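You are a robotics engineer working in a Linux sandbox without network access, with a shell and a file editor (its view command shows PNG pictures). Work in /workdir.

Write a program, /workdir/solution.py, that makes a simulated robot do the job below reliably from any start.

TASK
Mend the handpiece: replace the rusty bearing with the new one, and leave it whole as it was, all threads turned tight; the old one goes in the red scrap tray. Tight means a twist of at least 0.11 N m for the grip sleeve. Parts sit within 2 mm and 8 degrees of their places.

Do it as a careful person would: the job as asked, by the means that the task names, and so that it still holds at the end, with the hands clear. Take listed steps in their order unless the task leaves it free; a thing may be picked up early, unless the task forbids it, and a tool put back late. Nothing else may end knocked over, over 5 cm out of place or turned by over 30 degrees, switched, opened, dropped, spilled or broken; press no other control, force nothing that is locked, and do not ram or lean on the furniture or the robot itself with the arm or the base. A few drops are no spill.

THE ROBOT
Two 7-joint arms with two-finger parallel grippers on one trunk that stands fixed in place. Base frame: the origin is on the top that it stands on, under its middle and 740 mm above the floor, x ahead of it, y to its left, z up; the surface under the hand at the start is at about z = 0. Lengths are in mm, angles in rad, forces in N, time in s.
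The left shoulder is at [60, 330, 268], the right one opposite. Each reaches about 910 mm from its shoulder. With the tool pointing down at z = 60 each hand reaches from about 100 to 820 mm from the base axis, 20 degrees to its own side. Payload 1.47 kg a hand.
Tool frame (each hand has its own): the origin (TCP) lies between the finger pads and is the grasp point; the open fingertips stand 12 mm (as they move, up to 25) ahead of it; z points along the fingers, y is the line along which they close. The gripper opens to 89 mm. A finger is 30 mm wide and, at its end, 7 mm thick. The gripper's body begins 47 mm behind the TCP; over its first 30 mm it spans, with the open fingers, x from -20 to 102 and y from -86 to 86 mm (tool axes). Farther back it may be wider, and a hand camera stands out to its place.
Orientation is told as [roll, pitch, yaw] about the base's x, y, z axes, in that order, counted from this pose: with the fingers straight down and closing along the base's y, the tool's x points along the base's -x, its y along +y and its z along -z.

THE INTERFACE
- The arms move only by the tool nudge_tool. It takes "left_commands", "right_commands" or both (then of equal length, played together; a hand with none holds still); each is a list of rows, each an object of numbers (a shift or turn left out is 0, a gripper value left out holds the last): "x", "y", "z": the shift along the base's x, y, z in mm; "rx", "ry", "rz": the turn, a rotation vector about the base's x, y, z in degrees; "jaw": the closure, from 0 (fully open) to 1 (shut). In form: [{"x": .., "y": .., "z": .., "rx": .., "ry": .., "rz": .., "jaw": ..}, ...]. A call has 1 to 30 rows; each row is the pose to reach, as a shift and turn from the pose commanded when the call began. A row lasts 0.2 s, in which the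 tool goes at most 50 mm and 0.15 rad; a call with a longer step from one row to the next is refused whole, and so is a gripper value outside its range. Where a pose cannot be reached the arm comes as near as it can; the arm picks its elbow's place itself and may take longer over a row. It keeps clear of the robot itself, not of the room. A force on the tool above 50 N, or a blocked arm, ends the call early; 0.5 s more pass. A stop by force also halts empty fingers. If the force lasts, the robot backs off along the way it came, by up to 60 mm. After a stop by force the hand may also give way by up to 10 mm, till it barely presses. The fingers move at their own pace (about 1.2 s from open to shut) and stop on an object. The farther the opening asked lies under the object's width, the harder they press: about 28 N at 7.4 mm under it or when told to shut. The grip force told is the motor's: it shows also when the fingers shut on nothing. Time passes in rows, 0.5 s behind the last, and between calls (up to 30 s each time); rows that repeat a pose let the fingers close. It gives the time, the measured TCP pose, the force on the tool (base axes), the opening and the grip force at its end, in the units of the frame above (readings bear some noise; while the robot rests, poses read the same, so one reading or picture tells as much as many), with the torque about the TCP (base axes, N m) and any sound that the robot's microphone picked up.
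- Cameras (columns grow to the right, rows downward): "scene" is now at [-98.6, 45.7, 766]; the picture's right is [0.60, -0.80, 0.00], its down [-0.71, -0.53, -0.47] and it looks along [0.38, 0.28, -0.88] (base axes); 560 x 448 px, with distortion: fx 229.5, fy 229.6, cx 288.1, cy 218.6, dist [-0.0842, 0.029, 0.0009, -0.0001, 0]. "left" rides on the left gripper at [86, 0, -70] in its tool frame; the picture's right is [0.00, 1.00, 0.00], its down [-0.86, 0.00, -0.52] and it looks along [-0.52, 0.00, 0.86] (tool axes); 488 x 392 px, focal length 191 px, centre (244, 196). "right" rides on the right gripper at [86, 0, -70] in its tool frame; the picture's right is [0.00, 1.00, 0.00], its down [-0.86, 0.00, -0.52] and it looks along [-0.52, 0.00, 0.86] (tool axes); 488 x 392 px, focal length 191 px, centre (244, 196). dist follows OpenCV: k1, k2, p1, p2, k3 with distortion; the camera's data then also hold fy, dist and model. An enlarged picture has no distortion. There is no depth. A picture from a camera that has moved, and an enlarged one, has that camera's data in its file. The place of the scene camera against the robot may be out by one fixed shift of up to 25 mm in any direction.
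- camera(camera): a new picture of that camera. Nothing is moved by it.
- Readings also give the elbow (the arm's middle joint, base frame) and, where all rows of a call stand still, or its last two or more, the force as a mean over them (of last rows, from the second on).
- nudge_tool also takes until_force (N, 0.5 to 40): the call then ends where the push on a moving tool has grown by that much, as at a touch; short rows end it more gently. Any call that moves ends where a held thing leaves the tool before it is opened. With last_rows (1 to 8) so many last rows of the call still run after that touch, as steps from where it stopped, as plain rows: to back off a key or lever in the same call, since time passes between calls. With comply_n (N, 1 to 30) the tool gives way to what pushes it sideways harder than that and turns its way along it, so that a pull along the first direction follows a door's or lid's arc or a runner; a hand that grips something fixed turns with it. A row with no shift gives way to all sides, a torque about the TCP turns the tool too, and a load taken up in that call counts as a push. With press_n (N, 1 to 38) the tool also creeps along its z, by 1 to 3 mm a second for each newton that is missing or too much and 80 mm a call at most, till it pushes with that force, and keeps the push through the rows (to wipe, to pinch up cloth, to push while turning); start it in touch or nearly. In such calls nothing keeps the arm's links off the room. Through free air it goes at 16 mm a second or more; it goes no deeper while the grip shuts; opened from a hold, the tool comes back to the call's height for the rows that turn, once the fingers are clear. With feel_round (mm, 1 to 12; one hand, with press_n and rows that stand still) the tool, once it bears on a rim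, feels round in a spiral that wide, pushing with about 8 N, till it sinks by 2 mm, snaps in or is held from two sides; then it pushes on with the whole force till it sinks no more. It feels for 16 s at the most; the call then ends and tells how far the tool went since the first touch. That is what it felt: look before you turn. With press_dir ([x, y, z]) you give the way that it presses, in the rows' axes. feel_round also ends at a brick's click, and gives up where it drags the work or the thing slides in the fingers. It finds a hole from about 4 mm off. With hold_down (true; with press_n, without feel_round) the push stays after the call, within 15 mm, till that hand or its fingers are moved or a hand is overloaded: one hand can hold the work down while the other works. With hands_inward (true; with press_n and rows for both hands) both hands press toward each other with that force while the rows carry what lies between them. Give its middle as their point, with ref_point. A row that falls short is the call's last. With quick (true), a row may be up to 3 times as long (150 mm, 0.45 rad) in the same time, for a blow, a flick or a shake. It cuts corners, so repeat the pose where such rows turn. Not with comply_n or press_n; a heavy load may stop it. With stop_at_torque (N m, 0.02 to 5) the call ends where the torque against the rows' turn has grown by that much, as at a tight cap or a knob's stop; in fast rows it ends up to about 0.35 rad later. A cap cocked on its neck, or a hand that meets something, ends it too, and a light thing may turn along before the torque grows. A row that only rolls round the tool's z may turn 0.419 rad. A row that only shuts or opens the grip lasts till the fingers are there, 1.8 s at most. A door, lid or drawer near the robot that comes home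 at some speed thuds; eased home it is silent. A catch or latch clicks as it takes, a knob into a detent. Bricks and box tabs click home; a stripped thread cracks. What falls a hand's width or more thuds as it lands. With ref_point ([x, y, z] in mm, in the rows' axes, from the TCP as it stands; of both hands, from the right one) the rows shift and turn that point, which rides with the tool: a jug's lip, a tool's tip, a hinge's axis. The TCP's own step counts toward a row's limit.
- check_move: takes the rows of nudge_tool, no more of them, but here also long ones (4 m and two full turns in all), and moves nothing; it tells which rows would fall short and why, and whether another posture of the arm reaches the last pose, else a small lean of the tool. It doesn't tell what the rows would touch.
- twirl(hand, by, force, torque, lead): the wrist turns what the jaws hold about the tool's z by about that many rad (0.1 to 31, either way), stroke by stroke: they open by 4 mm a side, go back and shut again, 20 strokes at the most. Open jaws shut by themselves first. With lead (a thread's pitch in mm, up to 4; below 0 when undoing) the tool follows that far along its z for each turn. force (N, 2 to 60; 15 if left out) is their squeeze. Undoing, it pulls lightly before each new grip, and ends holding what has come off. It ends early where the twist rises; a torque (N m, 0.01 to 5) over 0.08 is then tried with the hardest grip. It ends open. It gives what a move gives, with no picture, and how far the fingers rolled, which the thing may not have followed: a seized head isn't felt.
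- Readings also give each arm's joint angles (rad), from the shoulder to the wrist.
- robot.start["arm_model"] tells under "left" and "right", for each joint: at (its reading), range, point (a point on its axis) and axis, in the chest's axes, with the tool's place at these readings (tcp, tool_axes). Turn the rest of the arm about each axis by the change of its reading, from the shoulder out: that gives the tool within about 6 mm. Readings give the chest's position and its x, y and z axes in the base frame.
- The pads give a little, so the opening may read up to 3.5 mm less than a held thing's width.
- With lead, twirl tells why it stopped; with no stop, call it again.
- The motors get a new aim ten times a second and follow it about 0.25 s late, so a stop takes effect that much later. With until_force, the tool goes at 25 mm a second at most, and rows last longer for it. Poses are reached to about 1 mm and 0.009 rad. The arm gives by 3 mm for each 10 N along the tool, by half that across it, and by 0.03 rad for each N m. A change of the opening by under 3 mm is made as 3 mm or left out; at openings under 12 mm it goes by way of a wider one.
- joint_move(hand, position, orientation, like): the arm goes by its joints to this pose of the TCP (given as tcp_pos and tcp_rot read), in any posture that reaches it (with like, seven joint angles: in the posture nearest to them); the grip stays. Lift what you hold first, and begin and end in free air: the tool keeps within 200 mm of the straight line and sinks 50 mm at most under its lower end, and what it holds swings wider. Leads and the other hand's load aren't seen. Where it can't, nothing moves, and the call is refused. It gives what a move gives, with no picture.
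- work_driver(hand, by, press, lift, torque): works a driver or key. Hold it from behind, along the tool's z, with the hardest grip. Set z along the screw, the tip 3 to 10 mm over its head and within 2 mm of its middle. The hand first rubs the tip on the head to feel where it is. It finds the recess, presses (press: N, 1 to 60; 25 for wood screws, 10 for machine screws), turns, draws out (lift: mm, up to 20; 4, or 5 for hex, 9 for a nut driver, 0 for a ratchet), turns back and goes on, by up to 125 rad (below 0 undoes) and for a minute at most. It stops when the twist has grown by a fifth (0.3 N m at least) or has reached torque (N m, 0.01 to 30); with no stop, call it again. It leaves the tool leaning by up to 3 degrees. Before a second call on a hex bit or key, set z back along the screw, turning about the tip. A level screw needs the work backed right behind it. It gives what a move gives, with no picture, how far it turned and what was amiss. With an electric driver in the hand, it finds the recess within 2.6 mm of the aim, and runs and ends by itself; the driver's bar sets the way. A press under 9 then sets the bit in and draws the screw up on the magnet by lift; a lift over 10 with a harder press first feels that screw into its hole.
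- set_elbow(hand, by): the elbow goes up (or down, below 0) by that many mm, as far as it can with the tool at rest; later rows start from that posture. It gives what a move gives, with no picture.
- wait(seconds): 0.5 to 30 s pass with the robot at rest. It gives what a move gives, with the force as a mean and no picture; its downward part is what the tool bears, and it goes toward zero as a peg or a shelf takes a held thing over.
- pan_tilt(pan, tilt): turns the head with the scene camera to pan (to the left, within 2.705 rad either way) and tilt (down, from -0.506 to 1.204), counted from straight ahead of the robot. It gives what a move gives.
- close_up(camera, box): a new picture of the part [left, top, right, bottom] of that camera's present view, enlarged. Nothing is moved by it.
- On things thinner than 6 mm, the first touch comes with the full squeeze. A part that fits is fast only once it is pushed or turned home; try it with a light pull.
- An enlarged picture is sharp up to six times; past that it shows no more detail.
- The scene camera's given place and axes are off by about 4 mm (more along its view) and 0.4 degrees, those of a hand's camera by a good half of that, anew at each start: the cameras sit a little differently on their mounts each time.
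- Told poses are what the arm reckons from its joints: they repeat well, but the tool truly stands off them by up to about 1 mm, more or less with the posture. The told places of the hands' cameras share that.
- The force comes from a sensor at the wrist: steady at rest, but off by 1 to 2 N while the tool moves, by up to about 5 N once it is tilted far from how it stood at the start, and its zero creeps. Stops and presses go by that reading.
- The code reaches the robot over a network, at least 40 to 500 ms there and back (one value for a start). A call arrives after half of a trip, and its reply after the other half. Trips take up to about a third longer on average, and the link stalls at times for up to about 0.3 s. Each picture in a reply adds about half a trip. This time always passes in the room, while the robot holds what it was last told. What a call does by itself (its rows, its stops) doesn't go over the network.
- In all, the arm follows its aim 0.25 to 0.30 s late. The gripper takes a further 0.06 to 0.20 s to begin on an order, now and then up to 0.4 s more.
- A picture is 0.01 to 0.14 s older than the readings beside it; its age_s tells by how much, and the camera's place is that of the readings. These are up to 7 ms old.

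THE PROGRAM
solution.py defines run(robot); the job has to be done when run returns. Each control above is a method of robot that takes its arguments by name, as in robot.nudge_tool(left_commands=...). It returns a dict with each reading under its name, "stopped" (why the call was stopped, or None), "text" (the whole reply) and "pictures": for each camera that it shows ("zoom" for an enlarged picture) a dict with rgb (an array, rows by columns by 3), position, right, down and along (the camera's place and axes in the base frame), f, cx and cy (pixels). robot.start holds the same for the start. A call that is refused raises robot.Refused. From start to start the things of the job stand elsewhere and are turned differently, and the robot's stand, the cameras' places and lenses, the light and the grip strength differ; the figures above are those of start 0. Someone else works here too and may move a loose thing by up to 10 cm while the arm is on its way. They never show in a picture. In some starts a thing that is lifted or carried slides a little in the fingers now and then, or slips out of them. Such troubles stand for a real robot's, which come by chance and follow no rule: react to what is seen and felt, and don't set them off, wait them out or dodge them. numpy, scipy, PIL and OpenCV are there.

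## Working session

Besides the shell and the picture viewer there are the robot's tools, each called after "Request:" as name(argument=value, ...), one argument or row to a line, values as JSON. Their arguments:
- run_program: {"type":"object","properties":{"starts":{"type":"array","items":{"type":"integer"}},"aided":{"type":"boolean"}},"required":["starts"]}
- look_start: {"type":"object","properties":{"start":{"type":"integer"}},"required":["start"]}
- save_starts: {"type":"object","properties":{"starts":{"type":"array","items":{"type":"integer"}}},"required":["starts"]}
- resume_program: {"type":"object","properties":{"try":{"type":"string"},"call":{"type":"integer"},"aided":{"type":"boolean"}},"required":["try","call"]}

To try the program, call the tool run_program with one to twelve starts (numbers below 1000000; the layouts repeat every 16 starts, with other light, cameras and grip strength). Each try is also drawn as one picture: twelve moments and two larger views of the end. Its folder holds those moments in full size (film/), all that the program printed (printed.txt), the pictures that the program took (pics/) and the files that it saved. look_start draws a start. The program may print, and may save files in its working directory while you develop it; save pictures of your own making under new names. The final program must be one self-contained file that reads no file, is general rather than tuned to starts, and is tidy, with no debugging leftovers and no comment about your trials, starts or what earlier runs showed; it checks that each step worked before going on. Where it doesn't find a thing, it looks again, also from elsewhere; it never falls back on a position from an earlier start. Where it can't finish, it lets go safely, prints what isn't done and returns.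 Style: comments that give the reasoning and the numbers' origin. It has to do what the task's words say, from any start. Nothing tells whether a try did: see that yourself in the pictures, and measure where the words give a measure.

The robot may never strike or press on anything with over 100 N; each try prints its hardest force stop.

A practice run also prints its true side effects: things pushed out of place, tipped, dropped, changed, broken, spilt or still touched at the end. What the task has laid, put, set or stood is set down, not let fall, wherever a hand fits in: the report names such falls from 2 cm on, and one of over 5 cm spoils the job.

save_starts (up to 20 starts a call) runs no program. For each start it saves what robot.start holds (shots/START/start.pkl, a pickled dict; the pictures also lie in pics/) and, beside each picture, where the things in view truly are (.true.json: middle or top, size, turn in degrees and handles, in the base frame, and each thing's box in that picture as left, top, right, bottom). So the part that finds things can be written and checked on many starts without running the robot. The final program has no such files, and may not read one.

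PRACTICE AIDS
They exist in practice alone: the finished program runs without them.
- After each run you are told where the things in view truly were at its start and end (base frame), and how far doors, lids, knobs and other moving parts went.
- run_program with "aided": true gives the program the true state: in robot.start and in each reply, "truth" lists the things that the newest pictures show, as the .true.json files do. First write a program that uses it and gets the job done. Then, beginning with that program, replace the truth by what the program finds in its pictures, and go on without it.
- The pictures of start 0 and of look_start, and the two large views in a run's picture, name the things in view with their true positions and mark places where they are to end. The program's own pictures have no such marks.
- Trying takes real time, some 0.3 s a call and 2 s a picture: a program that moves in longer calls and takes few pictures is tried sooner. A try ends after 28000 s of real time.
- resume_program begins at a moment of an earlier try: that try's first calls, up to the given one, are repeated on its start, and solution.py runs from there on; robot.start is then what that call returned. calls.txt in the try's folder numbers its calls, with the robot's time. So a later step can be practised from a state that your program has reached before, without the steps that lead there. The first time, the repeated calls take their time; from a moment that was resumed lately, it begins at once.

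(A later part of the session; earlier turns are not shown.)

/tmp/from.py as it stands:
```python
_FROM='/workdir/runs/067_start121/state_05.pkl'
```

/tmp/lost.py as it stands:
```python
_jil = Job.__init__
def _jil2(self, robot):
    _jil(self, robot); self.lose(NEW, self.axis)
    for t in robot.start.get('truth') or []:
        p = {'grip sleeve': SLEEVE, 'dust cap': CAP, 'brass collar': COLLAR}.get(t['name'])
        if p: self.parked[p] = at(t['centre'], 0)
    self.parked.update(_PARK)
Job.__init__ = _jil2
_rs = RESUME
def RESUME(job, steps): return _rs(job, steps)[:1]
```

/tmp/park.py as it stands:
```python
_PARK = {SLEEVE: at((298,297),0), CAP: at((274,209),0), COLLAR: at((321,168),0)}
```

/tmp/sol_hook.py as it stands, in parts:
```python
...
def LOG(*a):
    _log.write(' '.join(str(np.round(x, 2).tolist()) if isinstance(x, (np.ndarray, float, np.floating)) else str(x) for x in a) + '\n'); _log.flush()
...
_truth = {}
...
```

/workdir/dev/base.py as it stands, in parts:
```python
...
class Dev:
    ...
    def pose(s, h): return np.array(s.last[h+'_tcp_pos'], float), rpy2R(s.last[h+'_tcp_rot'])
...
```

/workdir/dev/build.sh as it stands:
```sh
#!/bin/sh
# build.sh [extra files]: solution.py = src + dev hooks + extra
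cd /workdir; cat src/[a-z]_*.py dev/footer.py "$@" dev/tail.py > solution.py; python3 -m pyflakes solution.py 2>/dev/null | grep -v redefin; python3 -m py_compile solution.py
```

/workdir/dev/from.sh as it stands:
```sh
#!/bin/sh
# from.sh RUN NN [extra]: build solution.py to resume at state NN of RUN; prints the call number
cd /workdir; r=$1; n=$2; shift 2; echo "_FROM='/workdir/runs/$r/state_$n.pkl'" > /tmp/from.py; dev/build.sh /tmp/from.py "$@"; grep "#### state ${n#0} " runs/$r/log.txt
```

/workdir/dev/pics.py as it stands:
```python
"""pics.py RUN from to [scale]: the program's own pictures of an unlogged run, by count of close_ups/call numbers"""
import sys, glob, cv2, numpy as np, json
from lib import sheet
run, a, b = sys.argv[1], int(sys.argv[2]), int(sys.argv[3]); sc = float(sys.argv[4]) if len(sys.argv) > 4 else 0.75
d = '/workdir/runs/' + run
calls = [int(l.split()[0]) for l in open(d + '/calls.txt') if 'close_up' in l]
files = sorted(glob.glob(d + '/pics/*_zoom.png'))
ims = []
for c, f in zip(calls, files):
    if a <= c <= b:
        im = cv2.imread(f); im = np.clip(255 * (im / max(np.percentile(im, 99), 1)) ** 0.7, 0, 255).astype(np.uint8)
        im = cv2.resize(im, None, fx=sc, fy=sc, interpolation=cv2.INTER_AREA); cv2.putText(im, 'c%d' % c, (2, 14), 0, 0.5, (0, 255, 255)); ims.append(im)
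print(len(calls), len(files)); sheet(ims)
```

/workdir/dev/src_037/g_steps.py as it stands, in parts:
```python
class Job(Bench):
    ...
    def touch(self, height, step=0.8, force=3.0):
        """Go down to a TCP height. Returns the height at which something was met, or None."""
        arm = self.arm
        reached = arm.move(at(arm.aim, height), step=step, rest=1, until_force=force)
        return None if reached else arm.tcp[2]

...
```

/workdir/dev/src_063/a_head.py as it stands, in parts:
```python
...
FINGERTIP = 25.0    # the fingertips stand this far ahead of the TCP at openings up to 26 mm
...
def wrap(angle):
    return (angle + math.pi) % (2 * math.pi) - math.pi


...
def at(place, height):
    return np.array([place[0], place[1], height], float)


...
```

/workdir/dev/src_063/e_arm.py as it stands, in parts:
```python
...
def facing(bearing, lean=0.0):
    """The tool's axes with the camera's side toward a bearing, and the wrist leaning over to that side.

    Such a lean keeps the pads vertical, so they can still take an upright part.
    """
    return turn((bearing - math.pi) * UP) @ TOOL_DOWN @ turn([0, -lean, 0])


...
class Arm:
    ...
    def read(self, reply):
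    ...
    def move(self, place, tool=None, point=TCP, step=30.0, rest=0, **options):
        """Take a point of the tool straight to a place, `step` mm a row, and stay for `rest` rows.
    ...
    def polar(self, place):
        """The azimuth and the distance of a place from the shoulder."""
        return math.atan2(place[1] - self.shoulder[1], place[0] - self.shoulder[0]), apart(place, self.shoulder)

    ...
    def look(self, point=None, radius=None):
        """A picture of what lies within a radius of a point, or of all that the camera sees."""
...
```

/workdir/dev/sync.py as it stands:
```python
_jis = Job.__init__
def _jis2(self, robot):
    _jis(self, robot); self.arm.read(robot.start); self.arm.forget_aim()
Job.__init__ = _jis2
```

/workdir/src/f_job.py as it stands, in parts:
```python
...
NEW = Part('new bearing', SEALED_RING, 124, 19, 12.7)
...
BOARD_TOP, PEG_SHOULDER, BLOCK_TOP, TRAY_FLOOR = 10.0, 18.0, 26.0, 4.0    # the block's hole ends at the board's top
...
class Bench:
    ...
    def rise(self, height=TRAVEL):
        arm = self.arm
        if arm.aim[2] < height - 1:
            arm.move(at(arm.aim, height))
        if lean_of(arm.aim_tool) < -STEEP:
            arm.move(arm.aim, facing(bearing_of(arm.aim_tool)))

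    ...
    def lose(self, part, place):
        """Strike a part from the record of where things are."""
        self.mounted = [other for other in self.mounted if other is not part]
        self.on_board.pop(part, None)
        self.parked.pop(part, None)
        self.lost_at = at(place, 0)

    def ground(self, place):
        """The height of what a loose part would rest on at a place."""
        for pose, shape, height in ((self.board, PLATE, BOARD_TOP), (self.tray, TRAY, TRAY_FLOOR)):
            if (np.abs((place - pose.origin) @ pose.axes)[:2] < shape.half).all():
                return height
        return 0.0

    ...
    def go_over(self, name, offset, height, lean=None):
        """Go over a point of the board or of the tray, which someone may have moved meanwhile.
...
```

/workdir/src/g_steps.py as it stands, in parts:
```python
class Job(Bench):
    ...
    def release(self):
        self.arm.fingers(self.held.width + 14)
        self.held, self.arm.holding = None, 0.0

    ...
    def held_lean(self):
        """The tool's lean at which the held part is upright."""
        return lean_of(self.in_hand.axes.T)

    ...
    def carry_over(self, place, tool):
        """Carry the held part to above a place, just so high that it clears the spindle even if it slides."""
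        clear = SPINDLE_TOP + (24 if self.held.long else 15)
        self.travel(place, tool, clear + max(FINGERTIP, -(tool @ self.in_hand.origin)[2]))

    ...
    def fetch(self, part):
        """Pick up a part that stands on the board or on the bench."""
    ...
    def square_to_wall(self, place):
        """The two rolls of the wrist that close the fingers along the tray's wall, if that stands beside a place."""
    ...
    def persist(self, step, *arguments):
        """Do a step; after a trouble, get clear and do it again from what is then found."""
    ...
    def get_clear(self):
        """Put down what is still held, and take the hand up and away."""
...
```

```bash
cd /workdir && cp dev/final_063.py solution.py; grep "^tray fit\|^tips\|TROUBLE\|^fallen\|^entry\|^set down" runs/072_start121/log.txt | cut -c1-130
```

```text
tray fit [224.6, 97.2, 0.0] 37.24 0.91
TROUBLE the fingers do not come down beside the new bearing
tray fit [225.84, 95.11, 0.0] 37.63 0.91
TROUBLE the fingers do not come down beside the new bearing
tray fit [226.9, 93.53, 0.0] 37.91 0.91
TROUBLE the fingers do not come down beside the new bearing
tray fit [229.28, 91.29, 0.0] 37.98 0.92
TROUBLE the fingers do not come down beside the new bearing
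tray fit [230.79, 90.85, 0.0] 38.19 0.91
TROUBLE the fingers do not come down beside the new bearing
tray fit [231.69, 89.11, 0.0] 38.0 0.92
TROUBLE the fingers do not come down beside the new bearing
```

```bash
cd /workdir && awk '/^tray fit/{n++} n==1||n==2' runs/072_start121/log.txt | grep "^tray fit\|^stance\|stopped\|TROUBLE" | cut -c1-118 | head -24; grep -m2 "^SEARCH\|^found\|^resting\|^speck" runs/072_start121/log.txt | cut -c1-160; ls runs/072_start121/v0*.pkl | head -3; ./py dev/pics.py 064_start121 323 331 0.9
```

```text
tray fit [224.6, 97.2, 0.0] 37.24 0.91
stance [250.36, 89.96, 29.0] -0.02 0.0 80 -31.03 -0.8
TROUBLE the fingers do not come down beside the new bearing
tray fit [225.84, 95.11, 0.0] 37.63 0.91
stance [251.71, 88.18, 29.0] -0.01 0.0 80 -80.2 -0.67
TROUBLE the fingers do not come down beside the new bearing
speck [234.9, 131.7, 0.0] [237.23, 134.21, 10.5] 0.49
speck [258.9, 101.7, 0.0] [256.23, 90.18, 10.5] 0.55
runs/072_start121/v001.pkl
runs/072_start121/v002.pkl
runs/072_start121/v003.pkl
114 114
```

View /workdir/pics/m.png

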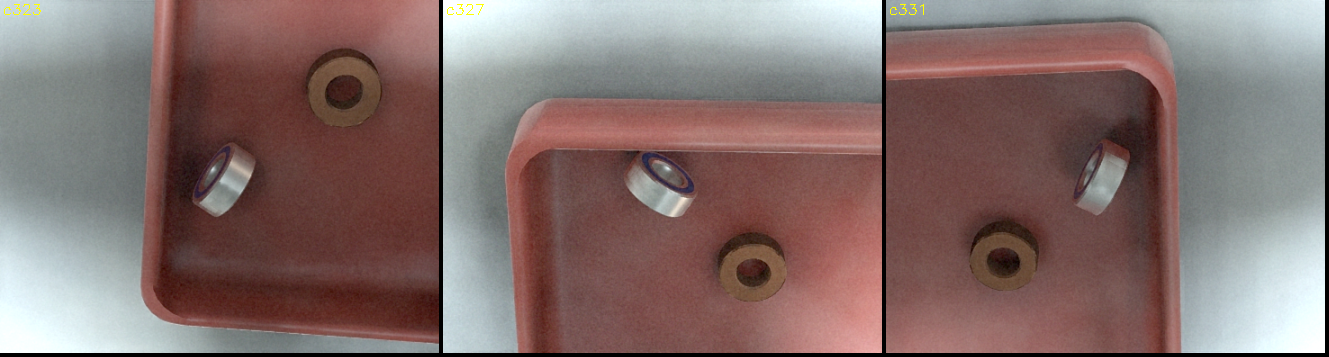

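```bash
cd /workdir && awk '/^tray fit/{n++} n==1' runs/072_start121/log.txt | grep "^  l t" | sed -n 1,40p | awk '{printf "%s %s %s %s F%s %s %s w%s\n", $4,$5,$6,$7,$12,$13,$14,$20}' | awk '{z=$3+0; if (z<62) print}' | head -14; grep -n "def take_fallen" -A22 src/g_steps.py | tail -18 | cut -c1-130 | head -14
```

```text
[255.8, 83.5, 45.2] b-52 F[-0.6, 0.5, -0.6] w23.1
[250.1, 90.5, 45.2] b-53 F[-0.6, 0.8, 0.4] w23.1
[245.2, 96.1, 37.2] b-53 F[-0.6, 0.3, -0.4] w23.1
[257.4, 80.7, 45.0] b-53 F[-0.1, 0.1, 0.4] w23.1
[244.2, 97.8, 37.1] b-53 F[-0.8, 0.6, 1.3] w23.1
[244.0, 98.0, 37.1] b-53 F[-0.5, 0.6, -0.1] w23.1
539-        # It is held near the fingertips' lowest corner: now if the hand leans, else when it is tipped over.
540-        # If a finger lands on something, try farther along.
541-        for shift in (8, 11) if lean > 0.1 else (0, -8, 8) if part.long else (-8, 0, 8, -11, 11):
542-            start = place - tool @ [shift, 0, FINGERTIP - 4]
543-            self.travel(start, tool)
544-            arm.fingers(opening)
545-            self.descend(at(start, low + 35), tool)
546-            if self.touch(low + 4, step=3, force=4) is None and self.touch(low - 6) is not None:
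547-                break
548-        else:
549-            raise self.barring('the fingers do not come down beside the %s' % part.name)
550-        LOG('tips', arm.tcp[2] - low, 'shift', shift)
551-        # The fingertips come forward by about 1 mm as they shut from the sleeve's width.
552-        arm.move(arm.aim + (1.8 if part is SLEEVE else 0.8) * UP, rest=1)
```

```bash
cd /workdir && cat > /tmp/e.py <<'EOF'
def rep(path, old, new):
    s = open(path).read()
    assert s.count(old) == 1, (path, old, s.count(old))
    open(path, 'w').write(s.replace(old, new))
G = 'src/g_steps.py'
rep(G, """        # It is held near the fingertips' lowest corner: now if the hand leans, else when it is tipped over.
        # If a finger lands on something, try farther along.
""", """        # It is held near the fingertips' lowest corner: now if the hand leans, else when it is tipped over.
        # If a finger lands on something, try farther along; but the top 4 mm of a ring are enough to take it by.
        enough = low + max(4, 0 if part.long else 2 * (pose.origin[2] - self.ground(place)) - 4)
""")
rep(G, "if self.touch(low + 4, step=3, force=4) is None and self.touch(low - 6) is not None:\n                break\n",
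 "met = self.touch(low + 4, step=3, force=4) or self.touch(low - 6)\n            if met is not None and met < enough:\n                break\n")
EOF
./py /tmp/e.py; cat > dev/wall.py <<'EOF'
def _work(self):
    for u, v in _SPOTS:
        LOG('CYCLE', u, v)
        self.fetch(NEW)
        self.go_over('tray', np.zeros(3), TRAY_FLOOR + FINGERTIP); self.square_to_wall(self.tray.origin)
        place = self.tray(np.array([u, v, 0.0]))
        side = self.tray.axes[:, 0 if abs(u) - 45 > abs(v) - 35 else 1]
        az = self.arm.polar(place)[0]
        roll = min((wrap(math.atan2(s * side[1], s * side[0]) - az) for s in (1, -1)), key=abs)
        tool = facing(az + roll, self.held_lean())
        self.carry_over(place, tool)
        self.arm.move(at(place, 48) - tool @ self.in_hand.origin * [1, 1, 0], tool, step=10, rest=2)
        self.release(); self.rise(); self.lose(NEW, place)
        self.arm.look(); LOG('DROPPED', _truth.get('new bearing'))
        try: self.persist(self.recover, NEW)
        except Trouble as t: print('failed', u, v, t); break
        print('ok', u, v, _truth.get('new bearing'))
    self.get_clear()
Job.work = _work
EOF
dev/from.sh 067_start121 05 dev/sync.py /tmp/park.py /tmp/lost.py
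```

```text
#### state 5 call 259 fit the new bearing
```

Request:
resume_program(
  try="064_start121",
  call=307,
  aided=true,
)

```text
start 121: the program ran to its end; ended at 1858 s after 694 calls; force stops 0; side effects: none; picture: runs/073_start121/film.png
truly, at the start (base frame, mm): trimming bur middle [165.0, 172.0, 169.0], turned -90.0 degrees; grip sleeve middle [165.0, 172.0, 118.0], turned -90.0 degrees; dust cap middle [165.0, 172.0, 156.0], turned -90.0 degrees; scrap top [223.0, 96.0, 4.0], turned -143.0 degrees; handpiece leaflet middle [507.0, 167.0, 133.0], turned -90.0 degrees; red scrap tray middle [223.0, 96.0, 10.0], turned -143.0 degrees
truly, at the end (base frame, mm): new bearing middle [256.0, 81.0, 10.0], turned 4.0 degrees; brass collar middle [321.0, 168.0, 4.0], turned 160.0 degrees; trimming bur middle [90.0, 181.0, 36.0], turned -134.0 degrees; grip sleeve middle [298.0, 297.0, 32.0], turned -79.0 degrees; dust cap middle [274.0, 209.0, 5.0], turned 128.0 degrees; rusty bearing middle [230.0, 86.0, 7.0], turned -124.0 degrees; scrap top [228.0, 87.0, 4.0], turned -142.0 degrees; red scrap tray middle [228.0, 87.0, 10.0], turned -142.0 degrees; handpiece leaflet middle [507.0, 167.0, 133.0], turned -90.0 degrees; yellow lower cast middle [149.0, -57.0, 17.0], turned -90.0 degrees; parts board middle [70.0, 180.0, 13.0], turned -84.0 degrees; plaster mould middle [155.0, -651.0, 14.0], turned -90.0 degrees; guide pin middle [314.0, -554.0, 61.0], turned -90.0 degrees; upper articulator frame middle [303.0, -100.0, 10.0], turned -90.0 degrees; gold flask bottom middle [155.0, -773.0, 17.0], turned -90.0 degrees
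Stopped: the fingers do not come down beside the new bearing. Not done: fit the new bearing.
```

```bash
cd /workdir && grep "^tray fit\|^tips\|TROUBLE\|^fallen\|^entry\|^set down" runs/073_start121/log.txt | cut -c1-110; echo "_SPOTS = [(0, 24), (54, 5), (-33, 0), (10, -44), (28, -22)]" > /tmp/spots.py; dev/from.sh 059_start93 05 /tmp/spots.py dev/wall.py
```

```text
tray fit [224.32, 97.05, 0.0] 37.27 0.91
tips 8.4 shift 8
TROUBLE the fingers closed to 0.0 mm on the new bearing
tray fit [224.86, 95.63, 0.0] 37.18 0.91
TROUBLE the fingers do not come down beside the new bearing
tray fit [226.06, 94.19, 0.0] 37.45 0.91
TROUBLE the fingers do not come down beside the new bearing
TROUBLE the new bearing was not found
tray fit [227.51, 91.28, 0.0] 37.48 0.91
TROUBLE the fingers do not come down beside the new bearing
tray fit [228.58, 90.34, 0.0] 37.58 0.91
TROUBLE the fingers do not come down beside the new bearing
#### state 5 call 437 fit the new bearing
```

Request:
resume_program(
  try="059_start93",
  call=437,
  aided=true,
)

```text
start 93: the program ran to its end; ended at 2206 s after 606 calls; force stops 0; side effects: none; picture: runs/074_start93/film.png
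truly, at the start (base frame, mm): trimming bur middle [265.0, 222.0, 169.0], turned -90.0 degrees; grip sleeve middle [265.0, 222.0, 118.0], turned -90.0 degrees; dust cap middle [265.0, 222.0, 156.0], turned -90.0 degrees; scrap top [351.0, 201.0, 4.0], turned -133.0 degrees; parts board middle [310.0, 336.0, 13.0], turned -105.0 degrees; yellow lower cast middle [249.0, -7.0, 17.0], turned -90.0 degrees; red scrap tray middle [351.0, 201.0, 10.0], turned -133.0 degrees
truly, at the end (base frame, mm): new bearing middle [352.0, 155.0, 7.0], turned 113.0 degrees; brass collar middle [390.0, 36.0, 4.0], turned -122.0 degrees; trimming bur middle [330.0, 333.0, 36.0], turned -65.0 degrees; grip sleeve middle [212.0, 104.0, 32.0], turned -162.0 degrees; dust cap middle [393.0, 96.0, 5.0], turned 159.0 degrees; rusty bearing middle [414.0, 138.0, 3.0], turned 134.0 degrees; scrap top [360.0, 195.0, 4.0], turned -133.0 degrees; red scrap tray middle [360.0, 195.0, 10.0], turned -133.0 degrees; handpiece leaflet middle [584.0, 222.0, 133.0], turned -90.0 degrees; yellow lower cast middle [249.0, -7.0, 17.0], turned -90.0 degrees; parts board middle [310.0, 337.0, 13.0], turned -104.0 degrees; upper articulator frame middle [403.0, -50.0, 10.0], turned -90.0 degrees
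ok 0 24 ((436.0, 147.0, 3.0), 0)
ok 54 5 ((351.0, 202.0, 215.0), 0)
failed -33 0 the fingers do not come down beside the new bearing
```

```bash
cd /workdir && cp dev/final_063.py solution.py; grep "^CYCLE\|^DROPPED\|^tray fit\|^tips\|TROUBLE\|^fallen\|^set down" runs/074_start93/log.txt | cut -c1-100
```

```text
CYCLE 0 24
tray fit [352.77, 199.97, 0.0] 46.76 0.77
DROPPED ((335.0, 217.0, 7.0), 0)
tray fit [351.95, 202.26, 0.0] 47.08 0.86
tips 0.1 shift -8
fallen new bearing lonely False plumb True squared True ahead -0.01
set down new bearing -0.33 0.0 -1.63
CYCLE 54 5
tray fit [353.42, 199.65, 0.0] 47.11 0.81
DROPPED ((351.0, 202.0, 215.0), 0)
set down grip sleeve -0.77 0.0 -11.46
tray fit [352.91, 204.36, 0.0] 47.3 0.82
CYCLE -33 0
tray fit [353.15, 199.36, 0.0] 47.18 0.75
DROPPED ((343.0, 161.0, 7.0), 0)
tray fit [351.51, 201.37, 0.0] 47.16 0.86
TROUBLE the fingers do not come down beside the new bearing
tray fit [352.84, 199.53, 0.0] 46.81 0.87
TROUBLE the fingers do not come down beside the new bearing
tray fit [354.33, 199.04, 0.0] 46.83 0.86
TROUBLE the fingers do not come down beside the new bearing
tray fit [355.1, 197.76, 0.0] 46.84 0.87
TROUBLE the fingers do not come down beside the new bearing
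tray fit [356.69, 197.48, 0.0] 46.91 0.87
TROUBLE the fingers do not come down beside the new bearing
tray fit [359.09, 195.77, 0.0] 46.85 0.87
TROUBLE the fingers do not come down beside the new bearing
```

```bash
cd /workdir && grep -n "rusty bearing \[\|^CYCLE\|new bearing \[" runs/074_start93/log.txt | grep "TRUE\|CYCLE" | sed 's/   TRUE//' | awk '{ if (match($0, /rusty bearing \[[^]]*\]/)) print $1, substr($0, RSTART, RLENGTH); else if ($0 ~ /CYCLE/) print }' | head -20; echo; grep -n "rusty bearing \[" runs/059_start93/log.txt | grep TRUE | grep -o "^[0-9]*:\|rusty bearing \[[^]]*\]" | tr '\n' ' ' | tail -c 330; echo; sed -n 690,701p runs/059_start93/log.txt | grep -v "^  l t\|^view" | cut -c1-140
```

```text
2: rusty bearing [350, 199, 7]
3:CYCLE 0 24
72: rusty bearing [350, 199, 6]
75: rusty bearing [350, 199, 7]
78: rusty bearing [352, 201, 7]
80: rusty bearing [352, 201, 20]
82: rusty bearing [352, 201, 33]
87: rusty bearing [351, 201, 215]
89: rusty bearing [414, 138, 215]
91: rusty bearing [413, 138, 215]
95: rusty bearing [414, 138, 179]
97: rusty bearing [413, 138, 179]
99: rusty bearing [414, 138, 86]
101: rusty bearing [414, 138, 33]
103: rusty bearing [413, 138, 24]
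105: rusty bearing [413, 138, 25]
107: rusty bearing [414, 138, 3]
110: rusty bearing [413, 138, 3]
112: rusty bearing [414, 138, 3]
134:CYCLE 54 5

earing [352, 204, 222] 674: rusty bearing [353, 204, 222] 678: rusty bearing [350, 202, 222] 680: rusty bearing [351, 202, 95] 682: rusty bearing [350, 202, 37] 686: rusty bearing [350, 202, 30] 688: rusty bearing [350, 202, 29] 690: rusty bearing [351, 202, 14] 693: rusty bearing [350, 202, 15] 695: rusty bearing [350, 199, 7] 
   TRUE rusty bearing [351, 202, 14] tilt 1
set down rusty bearing 10.68 10.58
   TRUE rusty bearing [350, 202, 15] tilt 1
   TRUE rusty bearing [350, 199, 7] tilt 0
standing rusty bearing [350.53, 199.05, 4.0] [0.53, -2.95, 0.0] 0.68
#### state 5 call 437 fit the new bearing
==== step install new bearing 5
```

```bash
cd /workdir && ls && ls src dev && wc -l src/*
```

```text
__pycache__
dev
pics
py
runs
shots
solution.py
src
start0
dev:
base.py
base2.py
build.sh
capfit.py
capvar.py
cheat.py
cyc.py
cycle.py
dg.sh
drop.py
ed.py
ent.sh
entry.py
final.py
final_047.py
final_052.py
final_058.py
final_063.py
footer.py
from.sh
lg.sh
lib.py
mont.py
ortho.py
ov.py
pics.py
sol_037.py
src_037
src_043
src_045
src_052
src_058
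src_063
src_v1
st.py
sync.py
t_band.py
t_band2.py
t_bare.py
t_bur.py
t_dims.py
t_false.py
t_held.py
t_held2.py
t_lie.py
t_misc.py
t_stance.py
t_tip.py
t_tip2.py
tail.py
wall.py
x_reach.py

src:
a_head.py
b_shapes.py
c_vision.py
d_plan.py
e_arm.py
f_job.py
g_steps.py
z_run.py
   50 src/a_head.py
   87 src/b_shapes.py
  214 src/c_vision.py
   95 src/d_plan.py
  196 src/e_arm.py
  444 src/f_job.py
  685 src/g_steps.py
    2 src/z_run.py
 1773 total
```

```bash
cd /workdir && sed -n 1,90p runs/074_start93/log.txt
```

```text
   TURN {'centre': [406.0, 292.0, 32.0], 'size': [25.0, 24.0, 64.0], 'yaw': -51.0, 'tilt': 0, 'foot_top_z': [0.0, 64.0]}
   TRUE brass collar [390, 36, 4] tilt 0; trimming bur [330, 333, 36] tilt 0; grip sleeve [406, 292, 32] tilt 0; dust cap [393, 96, 5] tilt 0; rusty bearing [350, 199, 7] tilt 0; scrap [351, 201, 4] tilt None; red scrap tray [351, 201, 10] tilt 0; parts board [310, 337, 13] tilt 0; handpiece leaflet [584, 222, 133] tilt 0; yellow lower cast [249, -7, 17] tilt 0; upper articulator frame [403, -50, 10] tilt 0; black mounting plate [250, -102, 7] tilt 0; lower articulator frame [300, -220, 14] tilt 0; cross bar [435, -220, 4] tilt 0
CYCLE 0 24
stance [299.16, 361.23, 37.0] -1.23 0.0 -2.45 11.3 11.3
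  l t1002 c1 [349.1, 202.3, 238.6] b-32 tilt [-4.0, 1.0] F [0.4, -0.1, 0.0] q137 [0.5, -0.1, -0.1] w 26.4 
  l t1004 c2 [299.8, 360.7, 238.2] b-63 tilt [-0.0, -8.0] F [0.2, 0.0, 0.0] q137 [0.4, -0.4, -0.9] w 26.4 
  l t1005 c3 [300.1, 360.6, 238.4] b-63 tilt [-4.0, -2.0] F [0.1, 0.0, 0.3] q137 [0.4, -0.4, -0.9] w 26.4 
   TRUE new bearing [300, 363, 21] tilt 0
view 1
board again [311.16, 337.23, 0.0] 0.73
view 2
board fits [0.17, 0.19, 0.79, 0.19]
  l t1010 c6 [300.1, 360.6, 238.4] b-63 tilt [-4.0, -2.0] F [0.1, -0.1, 0.2] q137 [0.4, -0.4, -0.9] w 26.4 
  l t1011 c7 [301.4, 362.7, 237.8] b-63 tilt [4.0, 3.0] F [0.3, 0.1, 0.3] q137 [0.4, -0.4, -0.9] w 26.4 
  l t1013 c8 [300.5, 362.0, 110.0] b-63 tilt [2.0, 3.0] F [0.2, -0.1, 0.3] q137 [0.4, -0.6, -0.9] w 26.4 
  l t1016 c9 [300.7, 362.3, 62.7] b-63 tilt [2.0, 3.0] F [0.2, -0.2, 0.3] q137 [0.4, -0.7, -0.9] w 26.4 
view 3
standing new bearing [300.47, 362.15, 18.0] [-0.1, -0.48, 0.0] 0.93
  l t1018 c11 [300.9, 362.4, 62.8] b-63 tilt [-4.0, -2.0] F [0.1, 0.0, 0.2] q137 [0.4, -0.7, -0.9] w 26.4 
  l t1020 c12 [300.9, 362.4, 62.8] b-63 tilt [-3.0, -1.0] F [0.1, 0.0, 0.1] q137 [0.4, -0.7, -0.9] w 26.4 
  l t1021 c13 [300.9, 362.4, 62.8] b-63 tilt [-3.0, -1.0] F [0.1, 0.0, 0.1] q137 [0.4, -0.7, -0.9] w 26.4 
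  l t1022 c14 [300.9, 362.4, 62.8] b-63 tilt [-3.0, -1.0] F [0.1, 0.0, 0.1] q137 [0.4, -0.7, -0.9] w 26.4 
  l t1025 c15 [300.2, 362.2, 37.3] b-63 tilt [-0.0, 4.0] F [0.2, 0.1, 0.4] q137 [0.4, -0.7, -0.8] w 26.4 
  l t1027 c16 [300.2, 362.1, 37.3] b-63 tilt [1.0, 3.0] F [0.1, 0.0, 0.3] q137 [0.4, -0.7, -0.8] w 12.5 
   TRUE new bearing [300, 362, 46] tilt 0
  l t1029 c17 [300.5, 361.6, 63.0] b-63 tilt [-0.0, 4.0] F [0.7, 0.0, 0.4] q137 [0.4, -0.7, -0.8] w 12.5 
stance [350.0, 202.0, 29.0] -0.15 0.0 -0.31 10.56 10.56
   TRUE new bearing [300, 362, 221] tilt 0
  l t1032 c18 [300.3, 361.5, 237.8] b-63 tilt [-0.0, 4.0] F [0.2, -0.1, 0.0] q137 [0.4, -0.4, -0.9] w 12.5 
   TRUE new bearing [349, 202, 221] tilt 0
  l t1034 c19 [349.8, 201.5, 237.8] b-33 tilt [-2.0, 4.0] F [0.2, 0.2, 0.3] q137 [0.5, -0.1, -0.1] w 12.5 
  l t1036 c20 [349.8, 202.0, 237.9] b-33 tilt [-2.0, 4.0] F [0.2, 0.2, 0.3] q137 [0.5, -0.1, -0.1] w 12.5 
view 4
tray again [350.0, 202.0, 0.0] 0.83
view 5
tray fit [352.77, 199.97, 0.0] 46.76 0.77
  l t1038 c23 [335.2, 216.3, 200.6] b-43 tilt [-1.0, 1.0] F [0.3, -0.1, 0.4] q137 [0.5, -0.1, -0.3] w 12.5 
  l t1043 c24 [335.0, 216.7, 48.0] b-43 tilt [-1.0, 1.0] F [0.2, -0.3, 0.5] q137 [0.5, -0.2, -0.3] w 12.5 
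  l t1044 c25 [335.1, 216.7, 48.1] b-43 tilt [-1.0, 1.0] F [0.2, -0.1, 0.4] q137 [0.5, -0.2, -0.3] w 26.4 
  l t1047 c26 [334.7, 216.6, 238.2] b-43 tilt [0.0, 0.0] F [0.1, 0.0, 0.3] q137 [0.6, -0.1, -0.3] w 26.4 
  l t1048 c27 [334.9, 216.6, 237.8] b-43 tilt [-1.0, 1.0] F [0.1, 0.0, 0.3] q137 [0.6, -0.1, -0.3] w 26.4 
   TRUE new bearing [335, 217, 7] tilt 0
view 6
DROPPED ((335.0, 217.0, 7.0), 0)
==== step recover new bearing 5
view 7
  l t1052 c30 [335.2, 216.4, 238.1] b-115 tilt [2.0, -1.0] F [0.3, -0.1, 0.3] q137 [0.8, -0.4, -1.4] w 26.4 
  l t1054 c31 [335.2, 216.3, 238.0] b-114 tilt [2.0, -1.0] F [0.3, -0.1, 0.2] q137 [0.8, -0.4, -1.4] w 26.4 
view 8
view 9
speck [335.29, 212.41, 0.0] [334.58, 216.64, 6.5] 0.92
  l t1058 c34 [334.8, 217.0, 238.1] b-108 tilt [1.0, -0.0] F [0.4, 0.0, 0.3] q137 [0.8, -0.4, -1.3] w 26.4 
  l t1059 c35 [334.8, 217.0, 238.2] b-109 tilt [1.0, -0.0] F [0.4, -0.2, 0.4] q137 [0.8, -0.4, -1.3] w 26.4 
view 10
  l t1063 c37 [334.6, 216.3, 237.5] b-22 tilt [0.0, 0.0] F [0.5, 0.1, 0.2] q137 [0.5, -0.1, 0.0] w 26.4 
  l t1066 c38 [334.7, 217.3, 109.7] b-23 tilt [-2.0, 1.0] F [0.3, -0.1, 0.4] q137 [0.5, -0.1, 0.0] w 26.4 
view 11
  l t1068 c40 [334.6, 216.4, 238.5] b-23 tilt [0.0, 0.0] F [0.3, -0.1, 0.2] q137 [0.5, -0.1, 0.0] w 26.4 
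  l t1072 c41 [335.0, 216.2, 238.3] b64 tilt [1.0, 2.0] F [0.4, -0.1, 0.3] q137 [0.1, 0.2, 1.4] w 26.4 
  l t1073 c42 [334.9, 216.1, 238.2] b63 tilt [1.0, 2.0] F [0.3, -0.1, 0.5] q137 [0.1, 0.2, 1.4] w 26.4 
view 12
view 13
view 14
tray fit [351.95, 202.26, 0.0] 47.08 0.86
stance [334.73, 217.15, 29.0] -0.36 0.0 80 -92.35 -14.19
  l t1084 c46 [340.8, 212.1, 238.3] b-43 tilt [4.0, -1.0] F [0.3, -0.2, 0.4] q137 [0.5, -0.1, -0.3] w 26.4 
  l t1085 c47 [340.8, 212.2, 238.2] b-43 tilt [4.0, -1.0] F [0.3, -0.2, 0.3] q137 [0.5, -0.1, -0.3] w 21.1 
  l t1086 c48 [340.8, 212.2, 238.2] b-43 tilt [4.0, -1.0] F [0.4, -0.1, 0.3] q137 [0.5, -0.1, -0.3] w 21.1 
  l t1088 c49 [340.2, 211.6, 109.3] b-43 tilt [1.0, -1.0] F [0.1, 0.2, 0.3] q137 [0.5, -0.1, -0.3] w 21.1 
  l t1091 c50 [340.5, 211.2, 64.2] b-43 tilt [4.0, -1.0] F [0.1, -0.1, 0.3] q137 [0.5, -0.2, -0.3] w 21.1 
  l t1095 c51 [341.0, 211.3, 33.4] b-43 tilt [4.0, -1.0] F [0.1, 0.0, 0.3] q137 [0.5, -0.2, -0.3] w 21.1 
   TRUE new bearing [335, 217, 6] tilt 0; rusty bearing [350, 199, 6] tilt 0
  l t1097 c52 [340.6, 211.7, 29.1] b-43 tilt [3.0, 0.0] F [0.2, 0.1, 0.7] q137 [0.6, -0.2, -0.3] w 21.1 
tips 0.1 shift -8
   TRUE new bearing [335, 217, 7] tilt 0; rusty bearing [350, 199, 7] tilt 0
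  l t1099 c53 [340.9, 211.7, 30.2] b-43 tilt [4.0, -1.0] F [0.4, -0.1, 0.3] q137 [0.6, -0.2, -0.3] w 21.1 
  l t1101 c54 [340.9, 211.7, 30.2] b-43 tilt [4.0, -1.0] F [0.3, 0.0, 0.3] q137 [0.6, -0.2, -0.3] w 21.1 
   TRUE rusty bearing [352, 201, 7] tilt 0
  l t1103 c55 [340.9, 211.6, 30.1] b-43 tilt [4.0, -1.0] F [0.2, 0.1, 0.4] q137 [0.6, -0.2, -0.3] w 12.8 
   TRUE new bearing [334, 217, 20] tilt 0; rusty bearing [352, 201, 20] tilt 0
  l t1105 c56 [340.4, 211.7, 44.0] b-43 tilt [4.0, -1.0] F [0.1, 0.1, 0.1] q137 [0.5, -0.2, -0.3] w 12.8 
   TRUE new bearing [334, 217, 33] tilt 0; rusty bearing [352, 201, 33] tilt 0
  l t1107 c57 [340.7, 211.3, 56.0] b-43 tilt [4.0, -1.0] F [0.5, 0.2, 0.3] q137 [0.5, -0.2, -0.3] w 12.8 
fallen new bearing lonely False plumb True squared True ahead -0.01
spot cost 281.08 [428.0, 144.0]
stance [428.0, 144.0, 19.0] -2.3 -0.0 -1.5 14.3 14.3
   TRUE new bearing [334, 217, 215] tilt 0; rusty bearing [351, 201, 215] tilt 0
  l t1109 c58 [340.0, 211.5, 238.3] b-43 tilt [3.0, 0.0] F [0.0, -0.1, 0.5] q137 [0.5, -0.1, -0.3] w 12.8 
   TRUE new bearing [436, 147, 215] tilt 0; rusty bearing [414, 138, 215] tilt 0; articulator leaflet [629, -220, 133] tilt 0
  l t1114 c59 [428.2, 143.9, 238.2] b-159 tilt [-1.0, 4.0] F [-0.1, 0.2, 0.1] q137 [0.9, -0.4, -2.2] w 12.8 
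```

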